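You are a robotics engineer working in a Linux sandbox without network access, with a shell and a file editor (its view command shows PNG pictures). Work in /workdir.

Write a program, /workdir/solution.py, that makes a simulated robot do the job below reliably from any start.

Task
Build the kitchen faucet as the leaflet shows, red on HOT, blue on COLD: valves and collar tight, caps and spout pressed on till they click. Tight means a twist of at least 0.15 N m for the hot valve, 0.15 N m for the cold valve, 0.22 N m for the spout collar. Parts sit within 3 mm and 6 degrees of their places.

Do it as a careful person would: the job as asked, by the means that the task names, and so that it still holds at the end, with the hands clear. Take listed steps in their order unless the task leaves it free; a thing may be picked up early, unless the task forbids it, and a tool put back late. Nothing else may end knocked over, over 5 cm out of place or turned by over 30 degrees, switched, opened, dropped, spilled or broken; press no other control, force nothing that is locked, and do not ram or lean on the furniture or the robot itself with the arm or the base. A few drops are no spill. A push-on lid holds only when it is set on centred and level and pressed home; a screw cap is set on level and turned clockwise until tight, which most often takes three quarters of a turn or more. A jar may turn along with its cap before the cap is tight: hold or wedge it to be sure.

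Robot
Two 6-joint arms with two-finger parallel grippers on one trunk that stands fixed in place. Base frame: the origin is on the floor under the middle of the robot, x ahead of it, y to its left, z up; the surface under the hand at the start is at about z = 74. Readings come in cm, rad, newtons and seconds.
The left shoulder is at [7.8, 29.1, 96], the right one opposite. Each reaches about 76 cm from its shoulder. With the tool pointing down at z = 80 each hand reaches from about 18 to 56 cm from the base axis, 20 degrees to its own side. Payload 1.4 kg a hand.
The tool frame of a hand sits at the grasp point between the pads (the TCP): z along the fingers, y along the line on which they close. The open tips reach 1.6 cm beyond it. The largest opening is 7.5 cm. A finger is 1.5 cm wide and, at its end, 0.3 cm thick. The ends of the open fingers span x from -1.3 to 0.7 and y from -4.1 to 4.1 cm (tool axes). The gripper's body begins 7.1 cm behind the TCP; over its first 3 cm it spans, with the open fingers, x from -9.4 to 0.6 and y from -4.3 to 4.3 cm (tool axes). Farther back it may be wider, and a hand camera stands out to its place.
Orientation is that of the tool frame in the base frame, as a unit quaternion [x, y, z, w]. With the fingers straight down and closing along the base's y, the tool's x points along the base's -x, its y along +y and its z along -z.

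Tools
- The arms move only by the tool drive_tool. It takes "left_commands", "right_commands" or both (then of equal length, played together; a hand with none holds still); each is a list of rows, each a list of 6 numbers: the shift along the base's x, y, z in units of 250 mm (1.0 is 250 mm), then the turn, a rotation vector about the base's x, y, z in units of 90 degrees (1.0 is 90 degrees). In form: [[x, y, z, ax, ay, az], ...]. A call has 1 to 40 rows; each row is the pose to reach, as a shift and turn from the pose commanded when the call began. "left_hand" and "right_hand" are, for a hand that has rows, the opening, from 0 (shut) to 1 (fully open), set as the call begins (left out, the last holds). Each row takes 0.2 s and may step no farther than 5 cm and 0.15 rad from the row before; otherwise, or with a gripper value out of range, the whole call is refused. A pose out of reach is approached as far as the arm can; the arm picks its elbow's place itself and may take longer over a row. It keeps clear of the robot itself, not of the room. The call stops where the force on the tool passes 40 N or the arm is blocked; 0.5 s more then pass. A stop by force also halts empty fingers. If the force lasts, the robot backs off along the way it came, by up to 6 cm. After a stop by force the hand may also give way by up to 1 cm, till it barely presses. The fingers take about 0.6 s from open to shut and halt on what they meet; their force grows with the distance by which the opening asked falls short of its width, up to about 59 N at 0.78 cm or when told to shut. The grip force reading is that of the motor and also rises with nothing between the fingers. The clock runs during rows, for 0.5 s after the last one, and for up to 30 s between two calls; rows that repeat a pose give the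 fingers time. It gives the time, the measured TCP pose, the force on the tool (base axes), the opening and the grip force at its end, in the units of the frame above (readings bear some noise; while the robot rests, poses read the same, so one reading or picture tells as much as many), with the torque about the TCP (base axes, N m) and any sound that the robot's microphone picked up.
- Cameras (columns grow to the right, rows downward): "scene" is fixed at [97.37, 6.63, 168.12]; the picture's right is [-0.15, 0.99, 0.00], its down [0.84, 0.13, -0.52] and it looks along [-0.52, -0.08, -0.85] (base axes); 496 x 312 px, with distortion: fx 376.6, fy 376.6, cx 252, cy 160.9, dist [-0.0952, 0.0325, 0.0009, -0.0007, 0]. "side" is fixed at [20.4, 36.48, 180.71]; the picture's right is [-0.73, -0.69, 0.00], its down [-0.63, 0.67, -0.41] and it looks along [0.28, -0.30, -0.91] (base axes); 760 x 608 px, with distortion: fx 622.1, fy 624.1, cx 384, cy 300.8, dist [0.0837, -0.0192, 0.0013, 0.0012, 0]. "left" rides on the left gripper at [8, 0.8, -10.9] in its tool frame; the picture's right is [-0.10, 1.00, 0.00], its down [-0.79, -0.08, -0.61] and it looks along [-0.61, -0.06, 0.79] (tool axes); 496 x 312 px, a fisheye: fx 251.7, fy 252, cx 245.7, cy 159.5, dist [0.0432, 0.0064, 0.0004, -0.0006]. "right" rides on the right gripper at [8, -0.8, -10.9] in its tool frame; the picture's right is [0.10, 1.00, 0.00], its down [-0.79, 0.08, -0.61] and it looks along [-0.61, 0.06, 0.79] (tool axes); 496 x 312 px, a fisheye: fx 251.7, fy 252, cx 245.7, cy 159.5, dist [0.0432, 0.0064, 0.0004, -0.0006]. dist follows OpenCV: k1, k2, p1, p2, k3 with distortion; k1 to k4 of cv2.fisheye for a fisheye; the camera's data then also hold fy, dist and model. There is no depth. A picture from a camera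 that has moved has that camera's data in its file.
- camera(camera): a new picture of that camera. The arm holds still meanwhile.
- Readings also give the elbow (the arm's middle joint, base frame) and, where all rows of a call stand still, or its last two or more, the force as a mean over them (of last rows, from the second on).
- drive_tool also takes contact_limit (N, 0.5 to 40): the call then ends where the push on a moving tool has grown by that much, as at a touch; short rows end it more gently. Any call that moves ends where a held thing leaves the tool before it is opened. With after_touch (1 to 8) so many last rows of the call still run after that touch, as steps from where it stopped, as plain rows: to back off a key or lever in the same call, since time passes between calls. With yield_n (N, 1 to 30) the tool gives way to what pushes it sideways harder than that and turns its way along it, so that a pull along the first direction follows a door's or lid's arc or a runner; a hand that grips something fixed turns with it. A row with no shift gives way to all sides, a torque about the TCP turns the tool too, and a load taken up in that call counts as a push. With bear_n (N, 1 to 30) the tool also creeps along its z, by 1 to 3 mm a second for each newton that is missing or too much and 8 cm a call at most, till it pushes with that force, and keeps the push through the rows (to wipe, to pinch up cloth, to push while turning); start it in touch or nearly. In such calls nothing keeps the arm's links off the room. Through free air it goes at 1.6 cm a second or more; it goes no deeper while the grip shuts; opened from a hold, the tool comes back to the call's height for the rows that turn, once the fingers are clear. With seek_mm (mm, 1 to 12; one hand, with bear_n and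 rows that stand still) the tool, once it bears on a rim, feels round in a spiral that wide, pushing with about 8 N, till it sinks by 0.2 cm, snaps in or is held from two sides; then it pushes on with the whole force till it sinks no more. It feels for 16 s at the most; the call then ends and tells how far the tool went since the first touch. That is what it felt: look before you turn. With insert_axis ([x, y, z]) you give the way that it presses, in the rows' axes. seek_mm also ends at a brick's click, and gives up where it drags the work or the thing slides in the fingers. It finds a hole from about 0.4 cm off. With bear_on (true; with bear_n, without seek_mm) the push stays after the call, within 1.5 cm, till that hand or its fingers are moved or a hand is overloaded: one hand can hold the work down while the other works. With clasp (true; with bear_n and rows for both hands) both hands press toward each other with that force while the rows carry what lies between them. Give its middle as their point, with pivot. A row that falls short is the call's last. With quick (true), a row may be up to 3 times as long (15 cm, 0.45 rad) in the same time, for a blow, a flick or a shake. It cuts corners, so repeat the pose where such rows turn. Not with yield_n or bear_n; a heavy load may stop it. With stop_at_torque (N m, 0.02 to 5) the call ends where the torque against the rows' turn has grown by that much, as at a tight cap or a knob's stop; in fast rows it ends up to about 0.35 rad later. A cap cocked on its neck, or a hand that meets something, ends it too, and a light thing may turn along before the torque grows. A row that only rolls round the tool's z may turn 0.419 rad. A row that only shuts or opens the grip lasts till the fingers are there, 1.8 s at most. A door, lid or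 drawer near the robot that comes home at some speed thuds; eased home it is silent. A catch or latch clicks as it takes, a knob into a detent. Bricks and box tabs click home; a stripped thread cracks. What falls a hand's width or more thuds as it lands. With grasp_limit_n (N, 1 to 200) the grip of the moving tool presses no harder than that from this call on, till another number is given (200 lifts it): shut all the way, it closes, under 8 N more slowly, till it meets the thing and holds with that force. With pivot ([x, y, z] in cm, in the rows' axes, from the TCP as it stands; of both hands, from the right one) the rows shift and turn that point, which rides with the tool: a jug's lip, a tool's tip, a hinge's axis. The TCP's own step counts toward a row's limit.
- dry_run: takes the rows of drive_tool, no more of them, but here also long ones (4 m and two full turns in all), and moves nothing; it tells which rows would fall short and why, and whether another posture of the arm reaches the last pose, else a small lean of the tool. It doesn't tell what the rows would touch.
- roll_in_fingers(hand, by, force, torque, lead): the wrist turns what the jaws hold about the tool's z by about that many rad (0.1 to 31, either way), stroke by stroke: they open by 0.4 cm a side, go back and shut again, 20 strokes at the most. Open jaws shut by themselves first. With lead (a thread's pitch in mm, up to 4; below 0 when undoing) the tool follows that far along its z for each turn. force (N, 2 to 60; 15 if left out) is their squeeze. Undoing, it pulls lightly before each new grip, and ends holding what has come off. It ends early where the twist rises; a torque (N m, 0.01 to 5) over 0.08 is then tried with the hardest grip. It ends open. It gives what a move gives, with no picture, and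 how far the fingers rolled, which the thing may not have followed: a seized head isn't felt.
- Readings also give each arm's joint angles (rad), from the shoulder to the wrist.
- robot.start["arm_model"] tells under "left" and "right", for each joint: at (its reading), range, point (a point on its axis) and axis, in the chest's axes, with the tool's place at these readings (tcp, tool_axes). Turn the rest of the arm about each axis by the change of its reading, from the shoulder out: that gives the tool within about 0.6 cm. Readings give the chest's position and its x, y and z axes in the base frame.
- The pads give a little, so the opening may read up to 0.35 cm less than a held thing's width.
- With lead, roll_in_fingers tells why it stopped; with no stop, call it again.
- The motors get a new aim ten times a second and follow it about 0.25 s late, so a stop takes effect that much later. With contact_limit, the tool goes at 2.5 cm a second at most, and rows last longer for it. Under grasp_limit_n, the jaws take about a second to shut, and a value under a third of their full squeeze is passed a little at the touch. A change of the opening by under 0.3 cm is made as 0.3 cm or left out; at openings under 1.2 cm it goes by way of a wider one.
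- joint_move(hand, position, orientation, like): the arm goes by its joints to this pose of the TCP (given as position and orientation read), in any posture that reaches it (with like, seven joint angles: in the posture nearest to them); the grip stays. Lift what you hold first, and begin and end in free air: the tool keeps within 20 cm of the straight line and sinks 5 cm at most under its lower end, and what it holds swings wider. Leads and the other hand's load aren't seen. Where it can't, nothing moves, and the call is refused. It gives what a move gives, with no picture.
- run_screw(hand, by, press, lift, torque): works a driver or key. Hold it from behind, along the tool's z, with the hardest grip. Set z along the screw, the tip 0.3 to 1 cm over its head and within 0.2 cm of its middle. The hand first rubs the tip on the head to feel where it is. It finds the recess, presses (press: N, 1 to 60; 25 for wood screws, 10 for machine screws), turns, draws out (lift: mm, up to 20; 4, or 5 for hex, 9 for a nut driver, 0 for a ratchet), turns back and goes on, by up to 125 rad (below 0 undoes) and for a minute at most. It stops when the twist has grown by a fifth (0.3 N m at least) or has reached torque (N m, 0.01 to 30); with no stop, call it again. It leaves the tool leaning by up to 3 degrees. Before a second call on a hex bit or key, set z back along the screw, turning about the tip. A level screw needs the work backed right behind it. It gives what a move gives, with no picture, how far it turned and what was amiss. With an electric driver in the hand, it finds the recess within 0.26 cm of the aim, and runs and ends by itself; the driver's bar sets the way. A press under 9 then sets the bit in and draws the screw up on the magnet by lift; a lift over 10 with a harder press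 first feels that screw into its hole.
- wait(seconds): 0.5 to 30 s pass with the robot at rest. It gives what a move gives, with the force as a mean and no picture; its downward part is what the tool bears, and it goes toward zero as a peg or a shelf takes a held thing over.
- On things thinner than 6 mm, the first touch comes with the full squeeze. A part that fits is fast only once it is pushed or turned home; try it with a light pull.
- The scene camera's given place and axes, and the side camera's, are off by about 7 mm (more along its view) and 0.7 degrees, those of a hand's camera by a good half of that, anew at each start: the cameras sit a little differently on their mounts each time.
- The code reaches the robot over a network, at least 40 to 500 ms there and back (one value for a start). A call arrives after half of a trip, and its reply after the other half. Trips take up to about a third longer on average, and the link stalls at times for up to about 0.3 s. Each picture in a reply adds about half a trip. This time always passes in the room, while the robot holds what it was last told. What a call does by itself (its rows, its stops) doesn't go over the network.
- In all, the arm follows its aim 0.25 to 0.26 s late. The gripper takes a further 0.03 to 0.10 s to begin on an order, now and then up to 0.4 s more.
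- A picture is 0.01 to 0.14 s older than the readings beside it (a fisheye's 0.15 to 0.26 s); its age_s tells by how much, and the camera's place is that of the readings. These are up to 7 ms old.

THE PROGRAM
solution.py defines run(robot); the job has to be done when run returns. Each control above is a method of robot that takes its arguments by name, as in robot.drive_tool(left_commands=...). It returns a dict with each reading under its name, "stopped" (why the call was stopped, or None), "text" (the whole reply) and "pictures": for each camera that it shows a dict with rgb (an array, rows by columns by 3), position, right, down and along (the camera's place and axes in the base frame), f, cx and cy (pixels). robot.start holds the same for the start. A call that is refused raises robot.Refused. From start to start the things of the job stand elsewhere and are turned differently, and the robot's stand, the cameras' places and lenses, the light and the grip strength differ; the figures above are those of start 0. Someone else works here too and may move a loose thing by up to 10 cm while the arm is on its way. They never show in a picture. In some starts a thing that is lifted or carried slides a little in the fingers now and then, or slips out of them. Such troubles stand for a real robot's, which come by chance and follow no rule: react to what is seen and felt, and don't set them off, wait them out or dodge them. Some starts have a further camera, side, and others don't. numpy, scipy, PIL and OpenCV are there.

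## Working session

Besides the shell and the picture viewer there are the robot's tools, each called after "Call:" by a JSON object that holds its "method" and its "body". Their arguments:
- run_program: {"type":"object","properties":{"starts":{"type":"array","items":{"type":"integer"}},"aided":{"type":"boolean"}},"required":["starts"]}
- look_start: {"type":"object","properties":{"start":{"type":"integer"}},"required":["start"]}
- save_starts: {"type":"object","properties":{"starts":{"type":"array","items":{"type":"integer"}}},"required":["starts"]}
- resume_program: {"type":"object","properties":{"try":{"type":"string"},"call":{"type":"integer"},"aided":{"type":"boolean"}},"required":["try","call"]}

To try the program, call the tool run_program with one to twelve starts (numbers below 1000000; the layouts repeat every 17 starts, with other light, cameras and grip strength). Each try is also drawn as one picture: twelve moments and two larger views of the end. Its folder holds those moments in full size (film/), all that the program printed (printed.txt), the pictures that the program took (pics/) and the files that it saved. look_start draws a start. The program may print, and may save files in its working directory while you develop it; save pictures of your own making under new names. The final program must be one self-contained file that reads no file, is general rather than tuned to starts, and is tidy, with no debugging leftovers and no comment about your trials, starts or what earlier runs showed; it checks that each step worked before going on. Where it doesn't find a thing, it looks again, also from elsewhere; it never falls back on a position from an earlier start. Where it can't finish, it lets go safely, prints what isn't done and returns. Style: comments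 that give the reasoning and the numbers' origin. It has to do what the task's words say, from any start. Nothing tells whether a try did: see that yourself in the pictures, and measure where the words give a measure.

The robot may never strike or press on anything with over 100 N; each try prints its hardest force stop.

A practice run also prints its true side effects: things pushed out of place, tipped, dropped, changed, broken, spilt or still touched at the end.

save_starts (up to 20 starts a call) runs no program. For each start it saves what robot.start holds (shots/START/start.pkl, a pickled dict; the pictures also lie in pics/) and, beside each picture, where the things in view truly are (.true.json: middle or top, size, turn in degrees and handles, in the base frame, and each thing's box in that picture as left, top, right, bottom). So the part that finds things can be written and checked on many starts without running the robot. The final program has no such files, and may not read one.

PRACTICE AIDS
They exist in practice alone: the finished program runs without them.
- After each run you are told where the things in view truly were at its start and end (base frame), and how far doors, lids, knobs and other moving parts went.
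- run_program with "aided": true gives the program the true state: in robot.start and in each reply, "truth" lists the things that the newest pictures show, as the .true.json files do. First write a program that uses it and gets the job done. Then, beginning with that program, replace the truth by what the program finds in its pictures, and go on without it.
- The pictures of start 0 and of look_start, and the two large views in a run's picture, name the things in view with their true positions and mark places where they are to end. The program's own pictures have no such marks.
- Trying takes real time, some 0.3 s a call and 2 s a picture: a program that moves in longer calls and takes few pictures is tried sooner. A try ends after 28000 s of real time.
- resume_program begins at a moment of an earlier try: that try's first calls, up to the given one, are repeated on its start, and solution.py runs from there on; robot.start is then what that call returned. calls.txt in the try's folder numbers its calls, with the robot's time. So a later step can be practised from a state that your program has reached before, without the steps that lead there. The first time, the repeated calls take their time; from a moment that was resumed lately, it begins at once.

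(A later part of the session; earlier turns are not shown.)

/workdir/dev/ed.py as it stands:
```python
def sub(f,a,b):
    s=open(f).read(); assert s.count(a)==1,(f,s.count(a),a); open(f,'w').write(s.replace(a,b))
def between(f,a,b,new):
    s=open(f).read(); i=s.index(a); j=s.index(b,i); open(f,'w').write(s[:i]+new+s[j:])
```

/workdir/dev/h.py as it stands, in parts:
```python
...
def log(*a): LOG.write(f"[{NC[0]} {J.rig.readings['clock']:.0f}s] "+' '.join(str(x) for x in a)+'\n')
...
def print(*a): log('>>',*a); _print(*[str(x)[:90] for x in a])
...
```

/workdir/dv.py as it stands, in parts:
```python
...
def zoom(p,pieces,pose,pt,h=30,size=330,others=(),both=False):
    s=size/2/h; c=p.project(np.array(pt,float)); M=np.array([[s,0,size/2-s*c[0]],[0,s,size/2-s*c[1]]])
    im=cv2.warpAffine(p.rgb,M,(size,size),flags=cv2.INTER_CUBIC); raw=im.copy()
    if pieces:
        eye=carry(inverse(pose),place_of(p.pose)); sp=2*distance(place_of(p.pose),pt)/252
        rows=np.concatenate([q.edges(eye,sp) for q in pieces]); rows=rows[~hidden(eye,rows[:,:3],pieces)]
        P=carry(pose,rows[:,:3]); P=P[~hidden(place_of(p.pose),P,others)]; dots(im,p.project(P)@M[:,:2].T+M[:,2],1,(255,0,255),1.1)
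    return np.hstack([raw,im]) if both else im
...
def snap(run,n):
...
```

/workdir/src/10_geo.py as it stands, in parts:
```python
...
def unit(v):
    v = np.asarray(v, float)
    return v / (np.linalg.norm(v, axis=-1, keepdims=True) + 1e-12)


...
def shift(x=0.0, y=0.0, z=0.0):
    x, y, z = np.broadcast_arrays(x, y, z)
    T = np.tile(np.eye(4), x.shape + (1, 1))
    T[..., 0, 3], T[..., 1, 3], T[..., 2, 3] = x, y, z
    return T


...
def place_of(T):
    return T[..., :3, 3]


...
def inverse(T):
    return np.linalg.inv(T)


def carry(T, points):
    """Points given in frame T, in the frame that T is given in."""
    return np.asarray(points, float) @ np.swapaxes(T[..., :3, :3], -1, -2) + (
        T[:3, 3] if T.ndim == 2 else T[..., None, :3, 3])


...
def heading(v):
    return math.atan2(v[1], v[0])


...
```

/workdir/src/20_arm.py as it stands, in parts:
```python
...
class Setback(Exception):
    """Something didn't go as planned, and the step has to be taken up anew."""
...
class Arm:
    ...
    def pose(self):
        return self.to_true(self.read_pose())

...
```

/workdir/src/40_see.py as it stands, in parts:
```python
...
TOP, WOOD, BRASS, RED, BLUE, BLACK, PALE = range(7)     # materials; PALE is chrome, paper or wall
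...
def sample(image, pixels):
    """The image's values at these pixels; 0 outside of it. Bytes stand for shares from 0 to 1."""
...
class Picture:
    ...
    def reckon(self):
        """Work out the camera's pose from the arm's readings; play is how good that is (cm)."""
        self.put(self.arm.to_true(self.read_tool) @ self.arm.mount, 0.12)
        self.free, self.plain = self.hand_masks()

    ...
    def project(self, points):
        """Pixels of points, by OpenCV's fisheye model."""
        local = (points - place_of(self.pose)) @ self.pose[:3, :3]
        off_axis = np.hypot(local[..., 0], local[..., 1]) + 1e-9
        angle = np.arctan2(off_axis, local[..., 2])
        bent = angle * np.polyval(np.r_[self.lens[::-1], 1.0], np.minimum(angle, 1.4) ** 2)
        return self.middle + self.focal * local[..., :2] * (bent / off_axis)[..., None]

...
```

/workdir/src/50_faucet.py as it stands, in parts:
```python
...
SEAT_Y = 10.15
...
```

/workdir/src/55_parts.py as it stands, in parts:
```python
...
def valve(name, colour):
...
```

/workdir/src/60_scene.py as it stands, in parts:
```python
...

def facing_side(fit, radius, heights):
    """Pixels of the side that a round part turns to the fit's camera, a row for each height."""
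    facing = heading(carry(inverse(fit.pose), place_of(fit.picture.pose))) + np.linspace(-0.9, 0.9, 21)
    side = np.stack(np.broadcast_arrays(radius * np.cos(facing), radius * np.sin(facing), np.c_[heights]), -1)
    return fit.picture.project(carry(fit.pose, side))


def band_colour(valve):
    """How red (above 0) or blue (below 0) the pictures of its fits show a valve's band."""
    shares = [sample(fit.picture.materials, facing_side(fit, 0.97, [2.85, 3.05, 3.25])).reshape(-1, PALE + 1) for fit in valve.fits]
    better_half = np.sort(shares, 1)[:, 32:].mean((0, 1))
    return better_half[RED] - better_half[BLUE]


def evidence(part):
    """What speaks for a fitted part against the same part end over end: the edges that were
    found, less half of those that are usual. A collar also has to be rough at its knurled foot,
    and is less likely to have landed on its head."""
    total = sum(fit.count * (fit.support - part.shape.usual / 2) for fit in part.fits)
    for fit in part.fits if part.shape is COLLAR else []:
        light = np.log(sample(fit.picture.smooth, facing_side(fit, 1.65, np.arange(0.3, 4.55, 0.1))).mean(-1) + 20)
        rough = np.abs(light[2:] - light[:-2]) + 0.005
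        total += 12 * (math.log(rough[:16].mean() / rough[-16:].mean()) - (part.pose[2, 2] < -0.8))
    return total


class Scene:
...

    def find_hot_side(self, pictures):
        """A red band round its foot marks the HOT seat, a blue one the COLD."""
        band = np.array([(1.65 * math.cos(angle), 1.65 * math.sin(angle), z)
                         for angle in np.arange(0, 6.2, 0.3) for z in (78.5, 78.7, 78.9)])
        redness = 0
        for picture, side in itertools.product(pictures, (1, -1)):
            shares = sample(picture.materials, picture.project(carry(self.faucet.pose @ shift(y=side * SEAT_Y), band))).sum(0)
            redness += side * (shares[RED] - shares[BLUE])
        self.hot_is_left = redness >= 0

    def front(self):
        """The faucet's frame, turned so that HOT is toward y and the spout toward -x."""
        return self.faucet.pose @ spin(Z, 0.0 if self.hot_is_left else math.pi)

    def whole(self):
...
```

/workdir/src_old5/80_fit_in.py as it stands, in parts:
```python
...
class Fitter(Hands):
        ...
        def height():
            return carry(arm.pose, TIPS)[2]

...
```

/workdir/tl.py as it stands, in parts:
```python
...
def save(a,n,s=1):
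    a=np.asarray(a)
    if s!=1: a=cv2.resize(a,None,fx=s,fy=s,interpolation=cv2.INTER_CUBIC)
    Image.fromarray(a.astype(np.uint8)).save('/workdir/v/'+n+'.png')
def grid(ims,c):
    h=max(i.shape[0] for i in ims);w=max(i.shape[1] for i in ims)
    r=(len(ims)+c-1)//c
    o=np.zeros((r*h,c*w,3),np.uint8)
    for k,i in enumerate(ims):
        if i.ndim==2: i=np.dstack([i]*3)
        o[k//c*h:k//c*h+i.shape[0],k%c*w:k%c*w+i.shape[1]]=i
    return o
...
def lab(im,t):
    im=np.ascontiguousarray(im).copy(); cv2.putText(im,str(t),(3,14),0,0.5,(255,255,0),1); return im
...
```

```bash
cd /workdir; head -30 runs/031_start63/log.txt | cut -c1-250; for i in $(seq 63 74); do grep "survey" runs/031_start$i/log.txt | head -1 | cut -c1-200; done
```

```text
[87 147s] survey 28 faucet [-0.74 -1.16] False missing [] cpu 37
[87 147s] loose [('collar', 1.48), ('shroud', 1.25), ('seal', 1.16), ('shroud', 1.12), ('spout', 1.1), ('handle', 1.09), ('hot valve', 1.08), ('handle', 1.08), ('cold cap', 1.05), ('cold valve', 1.04), ('hot cap', 1.04), ('washer', 0.85), ('washer', 
[87 147s]    next_move hot valve left grip 0 cost 1.8 tilt 30>60 from [42.52 25.07 75.33] rest None
[87 147s]    next_move shroud right grip 0 cost 0.1 tilt 22>23 from [43.6   1.88 76.69] rest None
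[87 147s]    next_move handle right grip 0 cost 0.6 tilt 22>23 from [ 41.56 -10.31  74.96] rest None
[87 147s]    next_move cold cap left grip 0 cost 0.1 tilt 22>23 from [60.4  21.16 74.76] rest None
[87 147s] STEP hot washer
[87 147s]    next_move washer left grip 0 cost 0.5 tilt 30>30 from [36.96 23.86 75.45] rest None
[93 187s]    inspect pic 30 1.11 0.60/87 0.66/88 moved [-0.18 -0.25 -0.09] err [-0.19  0.03 -0.04] tilt 0/0 true [37.3, 24.4, 75.4] yaw 73.0
[93 187s]    next_move washer left grip 0 cost 0.5 tilt 30>30 from [36.77 23.61 75.36] rest None
[100 202s]    take pic 31 0.60/87 0.65/88 0.67/91 width 0.44 force 51.4 hold [1.31 0.   2.64]
[107 220s]    measure pic 33 d 0.26 off [-0.25  0.23] z 82.39 hold [1.53 0.06 2.71] ['0.60/94 0.44/49', '0.61/92 0.44/50'] err [ 0.05 -0.03  0.19] tilt 0/1 true [53.2, -4.9, 83.6] yaw 54.0
[112 226s]    measure pic 35 d 0.08 off [-0.1   0.08] z 81.10 hold [1.5  0.08 2.65] ['0.53/93 0.42/48'] err [0.01 0.02 0.2 ] tilt 0/0 true [53.4, -5.1, 82.3] yaw 54.0
[122 240s]    sink 1.47 4.0 80.87/1 80.77/-0 80.44/-0 80.34/1 80.22/1 79.82/0 79.69/0 79.58/0 79.42/0 foot [ -0.01 -10.22]
[129 248s]    check pic 37 True rating 0.79 0.50/30 0.44/16 off [-0.01  0.    0.02] err [ 0.09 -0.04  0.02] tilt 0/0 true [53.4, -5.1, 80.2] yaw 53.0
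[129 248s] STEP cold washer
[129 248s]    next_move washer left grip 0 cost 0.0 tilt 15>15 from [39.88 41.02 75.41] rest None
[136 266s]    inspect pic 39 1.11 0.60/92 0.66/88 moved [-0.05  0.02 -0.01] err [-0.3   0.12 -0.  ] tilt 0/0 true [40.1, 41.8, 75.4] yaw 43.0
[136 266s]    next_move washer left grip 0 cost 0.0 tilt 15>15 from [39.83 41.04 75.4 ] rest None
[143 280s]    take pic 40 0.60/92 0.66/88 0.65/91 width 0.44 force 51.2 hold [ 0.56 -0.    2.92]
[149 295s]    measure pic 42 d 0.17 off [ 0.04 -0.07] z 82.79 hold [ 0.56 -0.01  2.76] ['0.61/81 0.43/48', '0.62/80 0.43/48'] err [ 0.04 -0.01  0.09] tilt 1/1 true [53.5, 15.1, 84.1] yaw 12.0
[154 301s]    measure pic 44 d 0.13 off [-0.05  0.03] z 81.17 hold [0.51 0.06 2.68] ['0.46/83 0.55/48'] err [-0.06 -0.02  0.17] tilt 0/0 true [53.5, 15.2, 82.4] yaw 12.0
[163 314s]    sink 1.38 4.0 80.95/1 80.68/0 80.56/1 80.34/-1 80.14/0 79.96/1 79.75/0 79.52/-0 foot [-0.03 10.17]
[170 322s]    check pic 46 True rating 0.82 0.53/28 0.45/16 off [0.01 0.01 0.05] err [ 0.   -0.06  0.05] tilt 1/0 true [53.5, 15.2, 80.2] yaw 13.0
[170 322s] STEP hot valve
[170 322s]    next_move hot valve left grip 0 cost 1.8 tilt 30>60 from [42.52 25.07 75.33] rest None
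[177 337s]    inspect pic 48 1.13 0.57/145 0.59/115 moved [-0.14 -0.18 -0.  ] err [-0.11  0.03  0.03] tilt 90/90 true [42.8, 25.8, 75.3] yaw 89.0
[177 337s]    next_move hot valve left grip 0 cost 1.8 tilt 30>60 from [42.38 24.89 75.33] rest None
[184 352s]    take pic 49 0.55/147 0.59/115 0.53/179 width 0.7 force 51.0 hold [4.47 0.   3.13]
[191 370s]    measure pic 51 d 0.61 off [-0.38  0.06] z 83.45 hold [ 4.98 -0.16  3.13] ['0.44/177 0.29/102', '0.44/176 0.30/103'] err [0.   0.05 0.15] tilt 2/0 true [53.2, -5.2, 86.6] yaw 149.0
[87 147s] survey 28 faucet [-0.74 -1.16] False missing [] cpu 37
[87 140s] survey 28 faucet [-0.01  0.3 ] True missing [] cpu 35
[87 134s] survey 28 faucet [0.55 1.77] True missing [] cpu 36
[87 113s] survey 28 faucet [-0.64  0.38] True missing [] cpu 33
[87 124s] survey 28 faucet [ 0.56 -0.22] True missing [] cpu 35
[87 105s] survey 28 faucet [-0.55 -0.04] True missing [] cpu 35
[87 115s] survey 28 faucet [0.62 2.36] True missing [] cpu 35
[87 134s] survey 28 faucet [0.32 0.31] True missing [] cpu 35
[87 110s] survey 28 faucet [-0.6   0.19] True missing [] cpu 36
[87 120s] survey 28 faucet [-0.93  1.13] True missing [] cpu 35
[87 124s] survey 28 faucet [-1.19 -0.07] True missing [] cpu 35
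[87 140s] survey 28 faucet [ 0.55 -0.33] True missing [] cpu 37
```

```bash
cd /workdir; cat src/40_see.py src/50_faucet.py
```

```text
# ------------------------------------------------------------------ pictures

CAMERA_PITCH = math.radians(37.6)    # the hand cameras look this far off the fingers' direction
TOP, WOOD, BRASS, RED, BLUE, BLACK, PALE = range(7)     # materials; PALE is chrome, paper or wall


def ramp(x, low, high):
    return np.clip((x - low) / (high - low), 0, 1)


def sample(image, pixels):
    """The image's values at these pixels; 0 outside of it. Bytes stand for shares from 0 to 1."""
    shape = pixels.shape[:-1] + image.shape[2:]
    if not pixels.size:
        return np.zeros(shape, np.float32)
    grid = pixels.astype(np.float32).reshape(-1, pixels.shape[-2], 2)
    values = cv2.remap(image, grid[..., 0], grid[..., 1], cv2.INTER_LINEAR).reshape(shape)
    return values / np.float32(255) if image.dtype == np.uint8 else values


class Picture:
    """A picture of a hand camera, with where that camera was."""

    def __init__(self, arm, data):
        self.arm, self.opening, self.read_tool = arm, arm.width, arm.read_pose()
        self.rgb = np.asarray(data["rgb"])
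        self.focal, self.middle = np.array([data["f"], data["fy"]]), np.array([data["cx"], data["cy"]])
        self.lens = np.asarray(data["dist"], float)
        self.reckon()

    @property
    def smooth(self):
        return cv2.GaussianBlur(self.rgb.astype(np.float32), (0, 0), 0.6)

    def reckon(self):
        """Work out the camera's pose from the arm's readings; play is how good that is (cm)."""
        self.put(self.arm.to_true(self.read_tool) @ self.arm.mount, 0.12)
        self.free, self.plain = self.hand_masks()

    def put(self, pose, play):
        self.pose, self.play, self.tool = pose, play, pose @ inverse(self.arm.mount)
        self.own_hand = [Fingers(self.opening, self.tool)]

    def project(self, points):
        """Pixels of points, by OpenCV's fisheye model."""
        local = (points - place_of(self.pose)) @ self.pose[:3, :3]
        off_axis = np.hypot(local[..., 0], local[..., 1]) + 1e-9
        angle = np.arctan2(off_axis, local[..., 2])
        bent = angle * np.polyval(np.r_[self.lens[::-1], 1.0], np.minimum(angle, 1.4) ** 2)
        return self.middle + self.focal * local[..., :2] * (bent / off_axis)[..., None]

    def hand_masks(self):
        """Two masks: 0 where the hand's own fingers and body are, and 0 where their edges are."""
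        free, plain = np.full((2,) + self.rgb.shape[:2], 255, np.uint8)
        body = [(FINGER_NEAR_EDGE, y, -6.0) for y in np.linspace(-6.5, 6.5, 8)] + [(-9, 14, -9), (-9, -14, -9)]
        outlines = [np.round(self.project(carry(self.tool, piece))).astype(np.int32)
                    for piece in [body] + Fingers(self.opening).outlines]
        for outline in outlines:
            cv2.fillPoly(free, [outline], 0.0)
        cv2.polylines(cv2.fillPoly(plain, outlines[:1], 0.0), outlines, False, 0.0)
        return [cv2.erode(mask, np.ones((size, size)), borderValue=0) for mask, size in ((free, 5), (plain, 3))]

    def materials(self):
        """How much each pixel looks like each material.

        Ratios of the colour channels don't change in shadows, and taken against those of the
        blue table they don't change with the camera's colour cast either."""
        logs = np.log(self.smooth + 4)
        warm = logs[..., 0] - logs[..., 2]
        green = logs[..., 1] - (logs[..., 0] + logs[..., 2]) / 2
        light = logs.mean(2)
        seen = self.free > 0
        table = seen & (warm < np.percentile(warm[seen], 3) + 0.15)
        warm, green, light = (c - np.median(c[table]) for c in (warm, green, light))
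        coloured = ramp(warm, 0.5, 0.9)
        brass = ramp(green, 0.1, 0.25) * coloured
        red = ramp(-green, 0.2, 0.45) * ramp(warm, 0.3, 0.7)
        blue = ramp(-warm, 0.25, 0.55)
        black = ramp(-light, 0.6, 1.1) * (1 - np.maximum(coloured, blue))
        top = (1 - ramp(np.abs(warm), 0.1, 0.25)) * (1 - black) * (1 - ramp(light, 0.35, 0.6))
        wood = coloured * (1 - np.maximum(brass, red))
        pale = ramp(1 - top - black - blue - cv2.dilate(coloured, np.ones((3, 3))), 0, 1) * ramp(light, -0.5, -0.1)
        return (255 * np.dstack([top, wood, brass, red, blue, black, pale])).astype(np.uint8)


def viewpoint(arm, target, azimuth, slant, away):
    """Tool poses whose camera sees target from that side, slant off the vertical and away cm off.

    The target comes into the picture's upper part, which the fingers leave free."""
    tool = pointing(azimuth, slant - CAMERA_PITCH + 0.38)
    camera = target - away * pointing(azimuth, slant)[..., :3, 2]
    return shift(*np.moveaxis(camera - place_of(tool @ arm.mount), -1, 0)) @ tool


# ------------------------------------------------------------------ the faucet's base

# Sizes (cm) were measured in pictures. The faucet's frame lies on the floor under its middle,
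# with x pointing away from the robot, so heights in it are those of the base frame.
BLOCK_TOP, DECK_TOP, SEAT_TOP, POST_TOP = 77.05, 78.4, 80.3, 80.6
SEAT_Y = 10.15
BLOCK = Prism([(5, 15), (-5, 15), (-5, -15), (5, -15)], 74.35, BLOCK_TOP, WOOD)
DECK = block(np.eye(4), 3.0, 13.0, BLOCK_TOP, DECK_TOP)
SEAT = [(1.56, DECK_TOP, BRASS), (1.61, SEAT_TOP, BRASS), (1.04, SEAT_TOP, BORE), (1.04, DECK_TOP)]
POST = [(0.89, DECK_TOP, BRASS), (0.89, POST_TOP - 0.17, BRASS), (0.72, POST_TOP, BRASS), (0.58, POST_TOP, BORE), (0, POST_TOP)]
PIPES = [Lathe(SEAT, shift(y=SEAT_Y)), Lathe(SEAT, shift(y=-SEAT_Y)), Lathe(POST)]
# Seen from above: a frame of wood round the pale deck, two brass seats, and the table round it.
FAUCET_PATTERN = np.concatenate([
    patch(4.75, 14.75, 77.0, WOOD, 1.0, hole=(3.25, 13.25)), patch(2.0, 7.5, 78.5, PALE, 0.5),
    patch(2.0, 7.5, 78.5, WOOD, -0.5), patch(8.0, 18.0, 77.0, WOOD, -0.7, hole=(6.5, 16.5))]
    + [patch(1.25, 1.25, 80.0, BRASS, 0.4, at=(0, y)) for y in (SEAT_Y, -SEAT_Y)])
FAUCET = Shape([BLOCK, DECK] + PIPES, (0, 0, DECK_TOP), 22.0)


def spot_faucet(pictures):
    """Where each picture, taken as its camera's place was read, shows the faucet: (picture, pose).

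    The cameras are off by some centimetres each, so the pictures first vote for a region."""
    yaws = np.radians(np.arange(-24, 25, 3))
    views = [Overview([picture], (10, -50), (85, 50), cell=0.5) for picture in pictures]
    scores = np.array([[view.match(FAUCET_PATTERN, yaw) for yaw in yaws] for view in views])
    votes = sum(cv2.dilate(np.maximum(score, 0) ** 2, np.ones((15, 15))) for score in scores.max(1))
    votes = cv2.GaussianBlur(votes, (0, 0), 4)
    grid = views[0].grid
    near = np.linalg.norm(grid - grid.reshape(-1, 2)[votes.argmax()], axis=-1) < 6
    found = []
    for picture, score in zip(pictures, scores * near):
        k, i, j = np.unravel_index(score.argmax(), score.shape)
        if score[k, i, j] > 0.7:
            found.append((picture, shift(*grid[i, j]) @ spin(Z, yaws[k])))
    return found


def find_fingertips(arm, pictures):
    """Where the camera sees the middle between the open fingertips, in its own frame."""
    blend = copy.copy(pictures[0])
    blend.rgb = np.median([picture.rgb for picture in pictures], axis=0)   # a calm background
    blend.plain, blend.own_hand = np.full_like(blend.plain, 255), []
    hand = Thing(Shape([Fingers(FULL_OPENING)], (0, 0, 0), 7.0), blend.tool)
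    fit = Fit(hand, blend, blend.pose @ shift(z=11.0), spread_of((0.25, 0.25, 0.45), 0.008))
    if fit.support > 0.6:
        arm.fingertips = carry(inverse(blend.pose) @ fit.pose, [0, 0, TIP])


def calibrate(faucet):
    """Find the arms' set-up errors, and where the faucet stands, so that all its fits agree."""
    fits, middle = faucet.fits, shift(*faucet.shape.middle)
    arms = list(dict.fromkeys(fit.picture.arm for fit in fits))
    by_arm = [np.array([fit.picture.arm is arm for fit in fits]) for arm in arms]
    tools = np.array([fit.picture.read_tool for fit in fits])
    seen = np.array([inverse(fit.picture.pose) @ fit.pose @ middle for fit in fits])
    scale = np.linalg.inv(np.linalg.cholesky([fit.doubt for fit in fits]))

    def stand(values):
        return faucet.pose @ shift(*values[-3:-1]) @ spin(Z, values[-1])

    def misfits(values):
        found, expected = np.zeros_like(seen), stand(values) @ middle
        for arm, mine, errors in zip(arms, by_arm, values[:-3].reshape(len(arms), -1)):
            arm.errors = errors * ERROR_SPREAD
            found[mine] = arm.to_true(tools[mine]) @ arm.mount @ seen[mine]
        return np.einsum("nij,nj->ni", scale, np.c_[place_of(found) - place_of(expected), rotvec_between(expected, found)])

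    def residuals(values):
        rows = (misfits(values) * weights).ravel()
        tips = [(carry(arm.mount, arm.fingertips) - [0, 0, TIP]) / 0.03 for arm in arms if arm.fingertips is not None]
        return np.concatenate([rows, values[:-3], values[-3:] / 10] + tips)

    values = np.concatenate([arm.errors / ERROR_SPREAD for arm in arms] + [np.zeros(3)])
    weights = np.ones((len(fits), 1))
    for _ in range(4):      # a fit that went astray loses its say, round by round
        values = least_squares(residuals, values, ftol=1e-3).x
        misfit = (misfits(values) ** 2).mean(1, keepdims=True)
        weights = 1 / (1 + misfit / max(3.0, np.median(misfit)))
    faucet.pose = stand(values)
    return np.sqrt(misfit[:, 0])
```

```bash
cd /workdir; cat > /tmp/a.py <<'E'
from dv import *
run='031_start63'
last=snap(run,29); S=last.S
band = np.array([(1.65 * math.cos(angle), 1.65 * math.sin(angle), z) for angle in np.arange(0, 6.2, 0.3) for z in (78.5, 78.7, 78.9)])
ims=[]
for n in range(1,29):
    p=snap(run,n)
    for h in p.A: p.A[h].errors,p.A[h].fingertips=last.A[h].errors,last.A[h].fingertips
    p.reckon(); row=[]
    for side in (1,-1):
        sh=sample(p.materials,p.project(carry(S.faucet.pose@shift(y=side*SEAT_Y),band))).sum(0); row+= [sh[RED],sh[BLUE]]
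    print(n,p.arm.name,np.array(row))
    if n in (13,15,17,19,21,23,25,27): ims.append(lab(p.rgb.copy(),str(n)))
save(grid(ims,3),'s')
E
python3 - < /tmp/a.py
```

```text
1 left [0. 0. 0. 0.]
2 left [0. 0. 0. 0.]
3 left [0. 0. 0. 0.]
4 left [0. 0. 0. 0.]
5 left [0.01 0.   0.   0.  ]
6 left [0. 0. 0. 0.]
7 right [0. 0. 0. 0.]
8 right [0. 0. 0. 0.]
9 right [0. 0. 0. 0.]
10 right [0. 0. 0. 0.]
11 right [0. 0. 0. 0.]
12 right [0. 0. 0. 0.]
13 right [0. 0. 0. 0.]
14 right [0. 0. 0. 0.]
15 right [0. 0. 0. 0.]
16 right [0. 0. 0. 0.]
17 right [0.02 0.   0.   0.  ]
18 right [0.   0.   0.22 0.  ]
19 right [0. 0. 0. 0.]
20 right [0. 0. 0. 0.]
21 left [0. 0. 0. 0.]
22 left [0. 0. 0. 0.]
23 left [0. 0. 0. 0.]
24 left [0. 0. 0. 0.]
25 left [0. 0. 0. 0.]
26 left [0. 0. 0. 0.]
27 left [0. 0. 0. 0.]
28 left [0. 0. 0. 0.]
```

View /workdir/v/s.png

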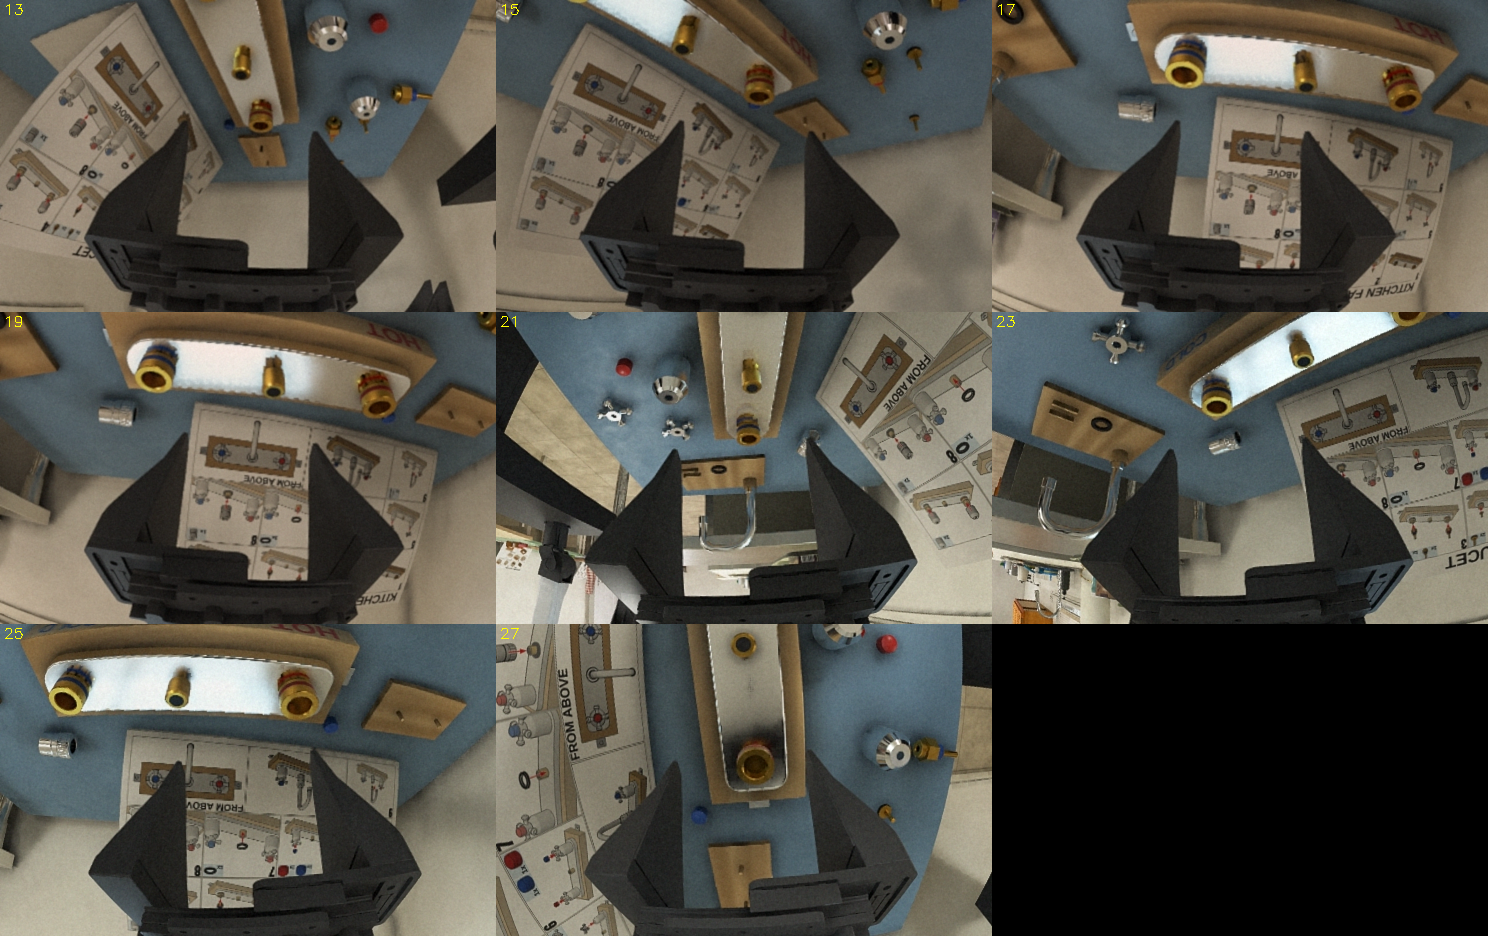

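```bash
cd /workdir; cat > /tmp/a.py <<'E'
from dv import *
zs=np.arange(78.0,80.3,0.15); print(zs)
ims=[]
for i in range(63,75):
    run=f'031_start{i}'
    last=snap(run,29); S=last.S
    prof={1:[],-1:[]}
    for n in range(13,29):
        p=snap(run,n)
        for h in p.A: p.A[h].errors,p.A[h].fingertips=last.A[h].errors,last.A[h].fingertips
        p.reckon()
        for side in (1,-1):
            f=types.SimpleNamespace(picture=p,pose=S.faucet.pose@shift(y=side*SEAT_Y))
            d=place_of(p.pose)-carry(f.pose,(0,0,79)); slant=np.hypot(*d[:2])/np.linalg.norm(d)
            uv=facing_side(f,1.6,zs)
            if slant>.4 and sample(p.free,uv).min()>.5:
                L=np.log(sample(p.smooth,uv)+4); prof[side].append(L.mean(1))
                if n in (17,19) and i<69: ims.append(zoom(p,None,None,carry(f.pose,(0,0,79)),h=25,size=200))
    a,b=[np.mean(prof[s],0) for s in (1,-1)]
    print(i,len(prof[1]),len(prof[-1]),'warm',(a[:,0]-a[:,2])-(b[:,0]-b[:,2])); print('       r-g ',(a[:,0]-a[:,1])-(b[:,0]-b[:,1]))
save(grid(ims,6),'s')
E
python3 - < /tmp/a.py
```

```text
[78.   78.15 78.3  78.45 78.6  78.75 78.9  79.05 79.2  79.35 79.5  79.65 79.8  79.95 80.1  80.25]
63 12 10 warm [2.   1.6  1.12 0.75 0.53 0.5  0.72 1.11 1.35 1.13 0.7  0.36 0.17 0.09 0.05 0.04]
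       r-g  [0.84 0.63 0.39 0.21 0.14 0.17 0.31 0.54 0.69 0.54 0.29 0.12 0.05 0.02 0.02 0.04]
64 12 12 warm [ 1.71  1.4   1.    0.64  0.44  0.45  0.68  1.04  1.23  1.02  0.65  0.34  0.15  0.04 -0.01  0.  ]
       r-g  [ 0.74  0.56  0.33  0.17  0.12  0.16  0.31  0.52  0.62  0.48  0.26  0.11  0.03  0.   -0.    0.01]
65 11 10 warm [ 1.88  1.67  1.28  0.86  0.51  0.42  0.59  0.91  1.13  1.02  0.67  0.35  0.14 -0.   -0.07 -0.07]
       r-g  [ 0.84  0.7   0.47  0.27  0.15  0.16  0.27  0.46  0.6   0.52  0.31  0.13  0.03 -0.01 -0.02 -0.02]
66 11 11 warm [ 1.71  1.58  1.28  0.92  0.62  0.53  0.69  0.97  1.1   0.96  0.65  0.34  0.12 -0.02 -0.07 -0.02]
       r-g  [ 0.82  0.71  0.51  0.31  0.19  0.19  0.29  0.45  0.53  0.43  0.25  0.1   0.02 -0.01 -0.01  0.02]
67 11 11 warm [2.02 1.77 1.33 0.92 0.67 0.68 0.92 1.28 1.49 1.33 0.92 0.51 0.24 0.09 0.04 0.06]
       r-g  [0.91 0.74 0.48 0.26 0.16 0.19 0.33 0.55 0.7  0.62 0.38 0.17 0.06 0.01 0.01 0.03]
68 13 13 warm [1.74 1.4  0.97 0.64 0.45 0.48 0.73 1.09 1.28 1.05 0.64 0.33 0.16 0.07 0.04 0.03]
       r-g  [ 0.77  0.57  0.34  0.18  0.11  0.16  0.32  0.55  0.68  0.53  0.28  0.11  0.03  0.   -0.    0.01]
69 11 11 warm [1.66 1.42 1.08 0.8  0.61 0.58 0.75 1.04 1.21 1.07 0.72 0.41 0.22 0.11 0.05 0.01]
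       r-g  [0.71 0.59 0.4  0.25 0.17 0.18 0.3  0.5  0.62 0.53 0.32 0.15 0.06 0.02 0.01 0.01]
70 10 10 warm [1.99 1.79 1.37 0.96 0.66 0.55 0.65 0.89 1.05 0.92 0.59 0.32 0.15 0.05 0.02 0.06]
       r-g  [0.81 0.68 0.46 0.27 0.19 0.19 0.29 0.44 0.55 0.47 0.28 0.13 0.06 0.02 0.02 0.03]
71 9 10 warm [1.95 1.82 1.47 1.07 0.71 0.52 0.59 0.83 1.03 1.   0.73 0.43 0.22 0.1  0.04 0.01]
       r-g  [0.73 0.64 0.45 0.27 0.18 0.19 0.3  0.47 0.6  0.55 0.36 0.17 0.07 0.02 0.   0.  ]
72 11 8 warm [1.67 1.46 1.11 0.8  0.65 0.67 0.85 1.05 1.07 0.88 0.61 0.36 0.19 0.09 0.08 0.12]
       r-g  [0.66 0.55 0.4  0.27 0.22 0.24 0.33 0.44 0.45 0.38 0.25 0.14 0.07 0.05 0.05 0.07]
73 11 12 warm [ 1.64  1.43  1.09  0.78  0.62  0.62  0.82  1.07  1.16  0.98  0.66  0.36  0.19  0.08 -0.03 -0.02]
       r-g  [ 0.73  0.59  0.4   0.26  0.2   0.24  0.38  0.53  0.59  0.49  0.31  0.15  0.07  0.02 -0.    0.01]
74 12 11 warm [ 1.98  1.58  1.06  0.66  0.42  0.42  0.69  1.11  1.34  1.14  0.7   0.33  0.12  0.02 -0.04 -0.02]
       r-g  [ 0.76  0.55  0.31  0.15  0.09  0.13  0.29  0.54  0.68  0.55  0.3   0.12  0.03 -0.   -0.01  0.02]
```

View /workdir/v/s.png

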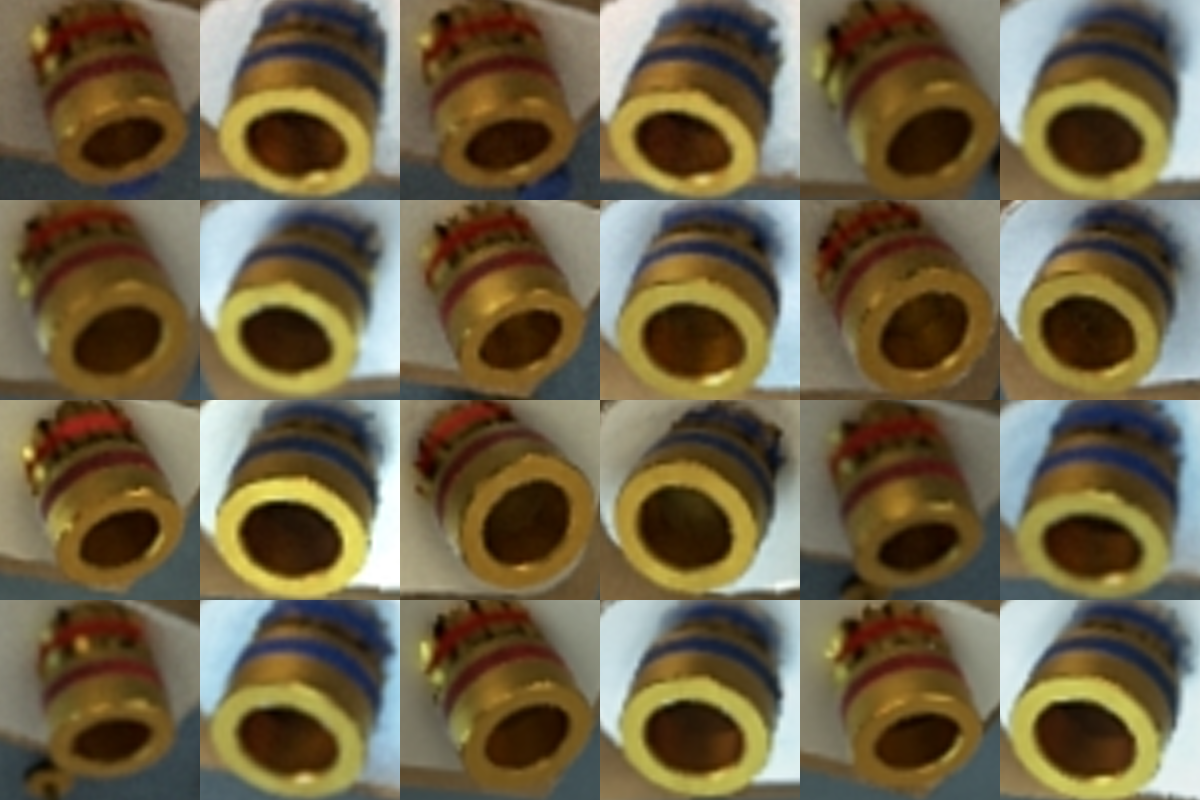

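```bash
cd /workdir; python3 - <<'E'
exec(open('dev/ed.py').read())
f='src/60_scene.py'
sub(f,'''def facing_side(fit, radius, heights):
    """Pixels of the side that a round part turns to the fit's camera, a row for each height."""
    facing = heading(carry(inverse(fit.pose), place_of(fit.picture.pose))) + np.linspace(-0.9, 0.9, 21)
    side = np.stack(np.broadcast_arrays(radius * np.cos(facing), radius * np.sin(facing), np.c_[heights]), -1)
    return fit.picture.project(carry(fit.pose, side))
''','''def facing_side(picture, pose, radius, heights):
    """Pixels of the side that a round thing at this pose turns to the camera, a row for each height."""
    facing = heading(carry(inverse(pose), place_of(picture.pose))) + np.linspace(-0.9, 0.9, 21)
    side = np.stack(np.broadcast_arrays(radius * np.cos(facing), radius * np.sin(facing), np.c_[heights]), -1)
    return picture.project(carry(pose, side))
''')
sub(f,'''    shares = [sample(fit.picture.materials, facing_side(fit, 0.97, [2.85, 3.05, 3.25])).reshape(-1, PALE + 1) for fit in valve.fits]
''','''    shares = [sample(fit.picture.materials, facing_side(fit.picture, fit.pose, 0.97, [2.85, 3.05, 3.25])).reshape(-1, PALE + 1)
              for fit in valve.fits]
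''')
sub(f,'facing_side(fit, 1.65, np','facing_side(fit.picture, fit.pose, 1.65, np')
between(f,'    def find_hot_side','    def front(self)','''    def find_hot_side(self, pictures):
        """A band round its middle marks each seat: red the HOT one, blue the COLD. It shows in slanting views."""
        redness = {1: [], -1: []}
        for picture, side in itertools.product(pictures, redness):
            seat = self.faucet.pose @ shift(y=side * SEAT_Y, z=BAND_HEIGHT)
            pixels = facing_side(picture, seat, 1.6, [-0.15, 0.0, 0.15])
            if unit(place_of(picture.pose) - place_of(seat))[2] < 0.92 and sample(picture.free, pixels).min() > 0.5:
                red, _, blue = np.log(sample(picture.smooth, pixels) + 4).mean((0, 1))
                redness[side].append(red - blue)
        if not all(redness.values()):
            raise Setback("the HOT and COLD marks weren't seen")
        self.hot_is_left = np.median(redness[1]) > np.median(redness[-1])

''')
sub('src/50_faucet.py','SEAT_Y = 10.15\n','SEAT_Y, BAND_HEIGHT = 10.15, 79.2\n')
E
sed -n '/def find_hot_side/,/def whole/p' src/60_scene.py
cat > /tmp/a.py <<'E'
from dv import *
for i in range(63,75,2):
    run=f'031_start{i}'; last=snap(run,29); S=last.S; P=[]
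    for n in range(1,29):
        p=snap(run,n)
        for h in p.A: p.A[h].errors,p.A[h].fingertips=last.A[h].errors,last.A[h].fingertips
        p.reckon(); P.append(p)
    S.find_hot_side(P); print(i,S.hot_is_left)
E
python3 - < /tmp/a.py; grep -n -B9 -A12 "Setback" runs/031_start65/log.txt | cut -c1-280
```

```text
    def find_hot_side(self, pictures):
        """A band round its middle marks each seat: red the HOT one, blue the COLD. It shows in slanting views."""
        redness = {1: [], -1: []}
        for picture, side in itertools.product(pictures, redness):
            seat = self.faucet.pose @ shift(y=side * SEAT_Y, z=BAND_HEIGHT)
            pixels = facing_side(picture, seat, 1.6, [-0.15, 0.0, 0.15])
            if unit(place_of(picture.pose) - place_of(seat))[2] < 0.92 and sample(picture.free, pixels).min() > 0.5:
                red, _, blue = np.log(sample(picture.smooth, pixels) + 4).mean((0, 1))
                redness[side].append(red - blue)
        if not all(redness.values()):
            raise Setback("the HOT and COLD marks weren't seen")
        self.hot_is_left = np.median(redness[1]) > np.median(redness[-1])

    def front(self):
        """The faucet's frame, turned so that HOT is toward y and the spout toward -x."""
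        return self.faucet.pose @ spin(Z, 0.0 if self.hot_is_left else math.pi)

    def whole(self):
63 True
65 True
67 True
69 True
71 True
73 True
105-[697 1267s]    next_move hot cap right grip 0 cost 0.3 tilt 30>30 from [ 49.41 -18.24  74.72] rest None
106-[704 1280s]    inspect pic 110 1.03 0.85/50 0.78/50 moved [ 0.05  0.06 -0.04] err [ 0.17  0.05 -0.11] tilt 0/0 true [47.9, -20.2, 74.8] yaw 135.0
107-[704 1280s]    next_move hot cap right grip 0 cost 0.3 tilt 30>30 from [ 49.45 -18.18  74.69] rest None
108-[713 1293s]    take pic 111 0.83/49 0.78/50 0.84/56 width 1.84 force 50.0 hold [ 0.72 -0.    1.86]
109-[719 1307s]    measure pic 113 d 0.29 off [-0.2 -0.2] z 88.42 hold [0.91 0.14 1.89] ['0.62/48 0.32/27', '0.65/48 0.32/27'] err [0.   0.06 0.02] tilt 1/0 true [43.3, 9.9, 89.1] yaw 167.0
110-[724 1312s]    measure pic 115 d 0.10 off [-0.12 -0.28] z 86.80 hold [0.97 0.14 1.88] ['0.59/48 0.36/26'] err [-0.02 -0.02  0.  ] tilt 1/1 true [43.4, 9.9, 87.5] yaw 167.0
111-[733 1323s]    sink 2.30 4.0 86.85/-0 86.58/1 86.47/1 86.30/0 86.19/0 86.10/1 86.01/6 foot [ 0.05 10.29]
112-[749 1343s]    press 16 click 0 86.01/6 85.99/8 86.00/6 85.92/8 .. 85.88/8 85.92/8 85.91/10 85.87/12 85.82/11 85.82/10 85.79/12 85.76/12 85.75/15 85.72/15 85.67/17 foot [ 0.27 10.54]
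113-[763 1362s]    check pic 119 False rating 0.22 0.27/50 0.07/48 off [0.2  0.66 0.49] err [-14.77  -7.93  11.44] tilt 3/87 true [58.5, 18.7, 75.0] yaw -89.0
114:[763 1362s] >> Setback: the hot cap doesn't sit well
115-[785 1398s]    search pic 126 for ['hot cap'] near [43.88 12.3  86.37] {'reach': np.float64(11.077032961426898)} found [] truth [('hot index cap', [58.5, 18.7, 75.0], 87)]
116-[785 1398s] STEP hot cap
117-[791 1409s]    check pic 128 BLIND False rating 0.25 0.22/53 0.16/47 off [-0.18  0.56 -0.37] err [-15.16  -7.96  10.58] tilt 1/87 true [58.5, 18.7, 75.0] yaw -89.0
118-[864 1543s]    search pic 152 for ['hot cap'] near None {'away': 30.0} found [('hot cap', 0.64, [58.2, 21.0, 74.8])] truth [('hot index cap', [58.5, 18.7, 75.0], 87)]
119-[864 1543s]    next_move hot cap left grip 0 cost 0.2 tilt 23>23 from [58.23 21.04 74.8 ] rest None
120-[874 1568s]    inspect pic 155 0.81 0.63/63 0.75/61 0.50/71 moved [-0.05 -0.13  0.11] err [-0.09 -0.16 -0.08] tilt 90/87 true [58.5, 18.7, 75.0] yaw -89.0
121-[874 1568s]    next_move hot cap left grip 0 cost 4.9 tilt 30>30 from [58.18 20.91 74.92] rest (array([30.44, 16.91, 74.97]), np.False_)
122-[881 1586s]    take pic 156 0.62/63 0.51/71 0.82/67 width 1.82 force 50.3 hold [1.54 0.   0.39]
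123-[889 1602s]    sink 2.00 3.0 75.79/1 75.64/1 75.46/1 75.25/0 74.95/0 74.80/5 74.75/11 foot [-13.04  15.84]
124-[893 1607s]    set_down ok
125-[893 1607s]    next_move hot cap left grip 0 cost 2.1 tilt 30>60 from [30.37 16.35 74.97] rest None
126-[899 1617s]    inspect pic 158 0.82 0.59/63 0.70/50 moved [-0.07  0.2   0.07] err [ 0.07 -0.05  0.04] tilt 90/87 true [30.3, 15.4, 75.0] yaw -177.0
```

```bash
cd /workdir; grep -n -B9 -A9 "Setback" runs/031_start67/log.txt | cut -c1-250; echo; grep -n -B4 -A5 "Setback" runs/031_start72/log.txt | cut -c1-250
```

```text
158-[1167 1704s]    sink 1.23 4.0 81.33/-2 81.16/0 81.20/0 81.16/1 80.94/1 80.78/0 80.42/-0 80.27/0 80.23/2 80.19/5 foot [-0.12 -0.2 ]
159-[1188 1729s]    check pic 177 False rating 1.11 0.63/111 0.78/59 off [ 0.49 -0.    1.4 ] err [ 0.23 -0.06 -0.16] tilt 44/44 true [53.9, 5.1, 80.1] yaw 11.0
160-[1209 1756s]    sink 1.92 8.0 81.16/0 81.16/-1 81.04/1 .. 80.66/-0 80.40/-0 80.16/-1 80.01/0 79.78/1 79.43/0 79.38/2 79.35/5 79.32/5 79.29/7 
161-[1211 1760s]    ease_down left high [-0.96 -0.29 -0.  ] tool y [0.94 0.35 0.  ] tilt 28
162-[1215 1763s]    check pic 179 True rating 0.90 0.57/88 0.55/26 off [ 0.01 -0.04 -0.01] err [ 0.01  0.05 -0.01] tilt 1/0 true [53.5, 4.9, 78.6] yaw 23.0
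163-[1215 1763s] STEP collar
164-[1215 1763s]    next_move collar NONE
165-[1221 1778s]    inspect pic 181 0.70 0.28/100 0.26/102 moved [ 0.37 -1.04  0.11] err [42.61 21.93  0.1 ] tilt 90/90 true [41.0, 14.1, 75.7] yaw -15.0
166-[1221 1778s]    next_move collar NONE
167:[1221 1778s] >> Setback: the collar is out of reach
168-[1221 1778s] STEP collar
169-[1221 1778s]    next_move collar NONE
170-[1227 1792s]    inspect pic 183 0.68 0.27/80 0.27/80 moved [0.07 0.07 0.  ] err [42.69 22.    0.1 ] tilt 90/90 true [41.0, 14.1, 75.7] yaw -15.0
171-[1227 1792s]    next_move collar NONE
172:[1227 1792s] >> Setback: the collar is out of reach
173-[1227 1792s] STEP collar
174-[1227 1792s]    next_move collar NONE
175-[1236 1811s]    inspect SETBACK the collar isn't where it was
176:[1236 1811s] >> Setback: the collar isn't where it was
177-[1239 1815s]    search pic 187 for ['collar'] near [84.39 35.75 75.8 ] {'reach': np.float64(12.830194339616977)} found [] truth [('spout collar', [41.0, 14.1, 75.7], 90)]
178-[1239 1815s] STEP collar
179-[1245 1827s]    check pic 189 BLIND False rating 0.39 0.18/248 0.12/246 off [-0.38 -0.62 -0.36] err [11.92 -9.24  5.68] tilt 13/90 true [41.0, 14.1, 75.7] yaw -15.0
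180-[1315 1955s]    search pic 212 for ['collar'] near None {'away': 30.0} found [('collar', 1.1, [41.6, 14.0, 75.8])] truth [('spout collar', [41.0, 14.1, 75.7], 90)]
181-[1315 1955s]    next_move collar left grip 0 cost 1.8 tilt 30>60 from [41.58 13.96 75.78] rest None
182-[1322 1977s]    inspect pic 214 1.08 0.40/221 0.44/217 moved [ 0.13 -0.02 -0.02] err [ 0.1  -0.    0.06] tilt 90/90 true [41.0, 14.1, 75.7] yaw -15.0
183-[1322 1977s]    next_move collar left grip 0 cost 1.8 tilt 30>60 from [41.71 13.94 75.76] rest None
184-[1329 1994s]    take pic 215 0.44/217 0.39/221 0.39/196 width 3.31 force 57.3 hold [ 3.06 -0.    2.17]
185-[1336 2009s]    measure pic 217 d 0.34 off [-0.62  0.12] z 82.75 hold [ 3.09 -0.02  1.87] ['0.49/210 0.25/113', '0.49/210 0.28/108'] err [ 0.35 -0.2   0.15] tilt 2/1 true [52.6, 5.3, 85.0] yaw 113.0

35-[202 334s]    next_move hot valve left grip 0 cost 0.0 tilt 7>8 from [29.05 25.26 77.31] rest None
36-[208 347s]    take pic 52 0.47/144 0.51/151 0.51/141 width 0.7 force 55.6 hold [ 0.69 -0.    5.9 ]
37-[209 348s]    ! stopped in row 5 (left hand): the held thing left the tool; the commanded pose is now the measured one
38-[210 350s]    insert SETBACK stopped in row 5 (left hand): the held thing left the tool; the commanded pose is now the measured one
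39:[210 350s] >> Setback: stopped in row 5 (left hand): the held thing left the tool; the commanded pose is now the measured one
40-[235 384s]    search pic 60 for ['hot valve'] near [34.12 22.72 84.64] {'reach': np.float64(13.280243893371345)} found [('hot valve', 1.09, [26.6, 20.7, 75.3])] truth [('hot valve', [28.0, 19.9, 75.3], 90)]
41-[235 384s] STEP hot valve
42-[235 384s]    next_move hot valve right grip 0 cost 4.6 tilt 38>45 from [26.56 20.67 75.31] rest (array([ 54.21, -17.57,  74.  ]), np.True_)
43-[242 402s]    inspect pic 62 1.02 0.51/152 0.53/101 moved [0.27 0.33 0.13] err [0.16 0.38 0.14] tilt 90/90 true [28.0, 19.9, 75.3] yaw 129.0
44-[242 402s]    next_move hot valve right grip 0 cost 3.9 tilt 38>45 from [26.83 20.99 75.44] rest (array([ 54.21, -17.57,  74.  ]), np.True_)
45-[242 402s]    take SETBACK no clear way was found
46:[242 402s] >> Setback: no clear way was found
47-[242 402s] STEP hot valve
48-[242 402s]    next_move hot valve left grip 1 cost 4.5 tilt 30>52 from [26.83 20.99 75.44] rest (array([43.45, 48.16, 74.  ]), np.True_)
49-[249 421s]    inspect pic 64 1.18 0.61/141 0.59/126 moved [-0.35 -0.39 -0.15] err [-0.2   0.01 -0.01] tilt 90/90 true [28.0, 19.9, 75.3] yaw 129.0
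50-[249 421s]    next_move hot valve left grip 1 cost 5.2 tilt 30>52 from [26.49 20.61 75.29] rest (array([43.45, 48.16, 74.  ]), np.True_)
51-[260 447s]    take pic 65 0.59/126 0.60/141 0.59/153 width 3.24 force 56.2 hold [1.04 0.03 1.46]
```

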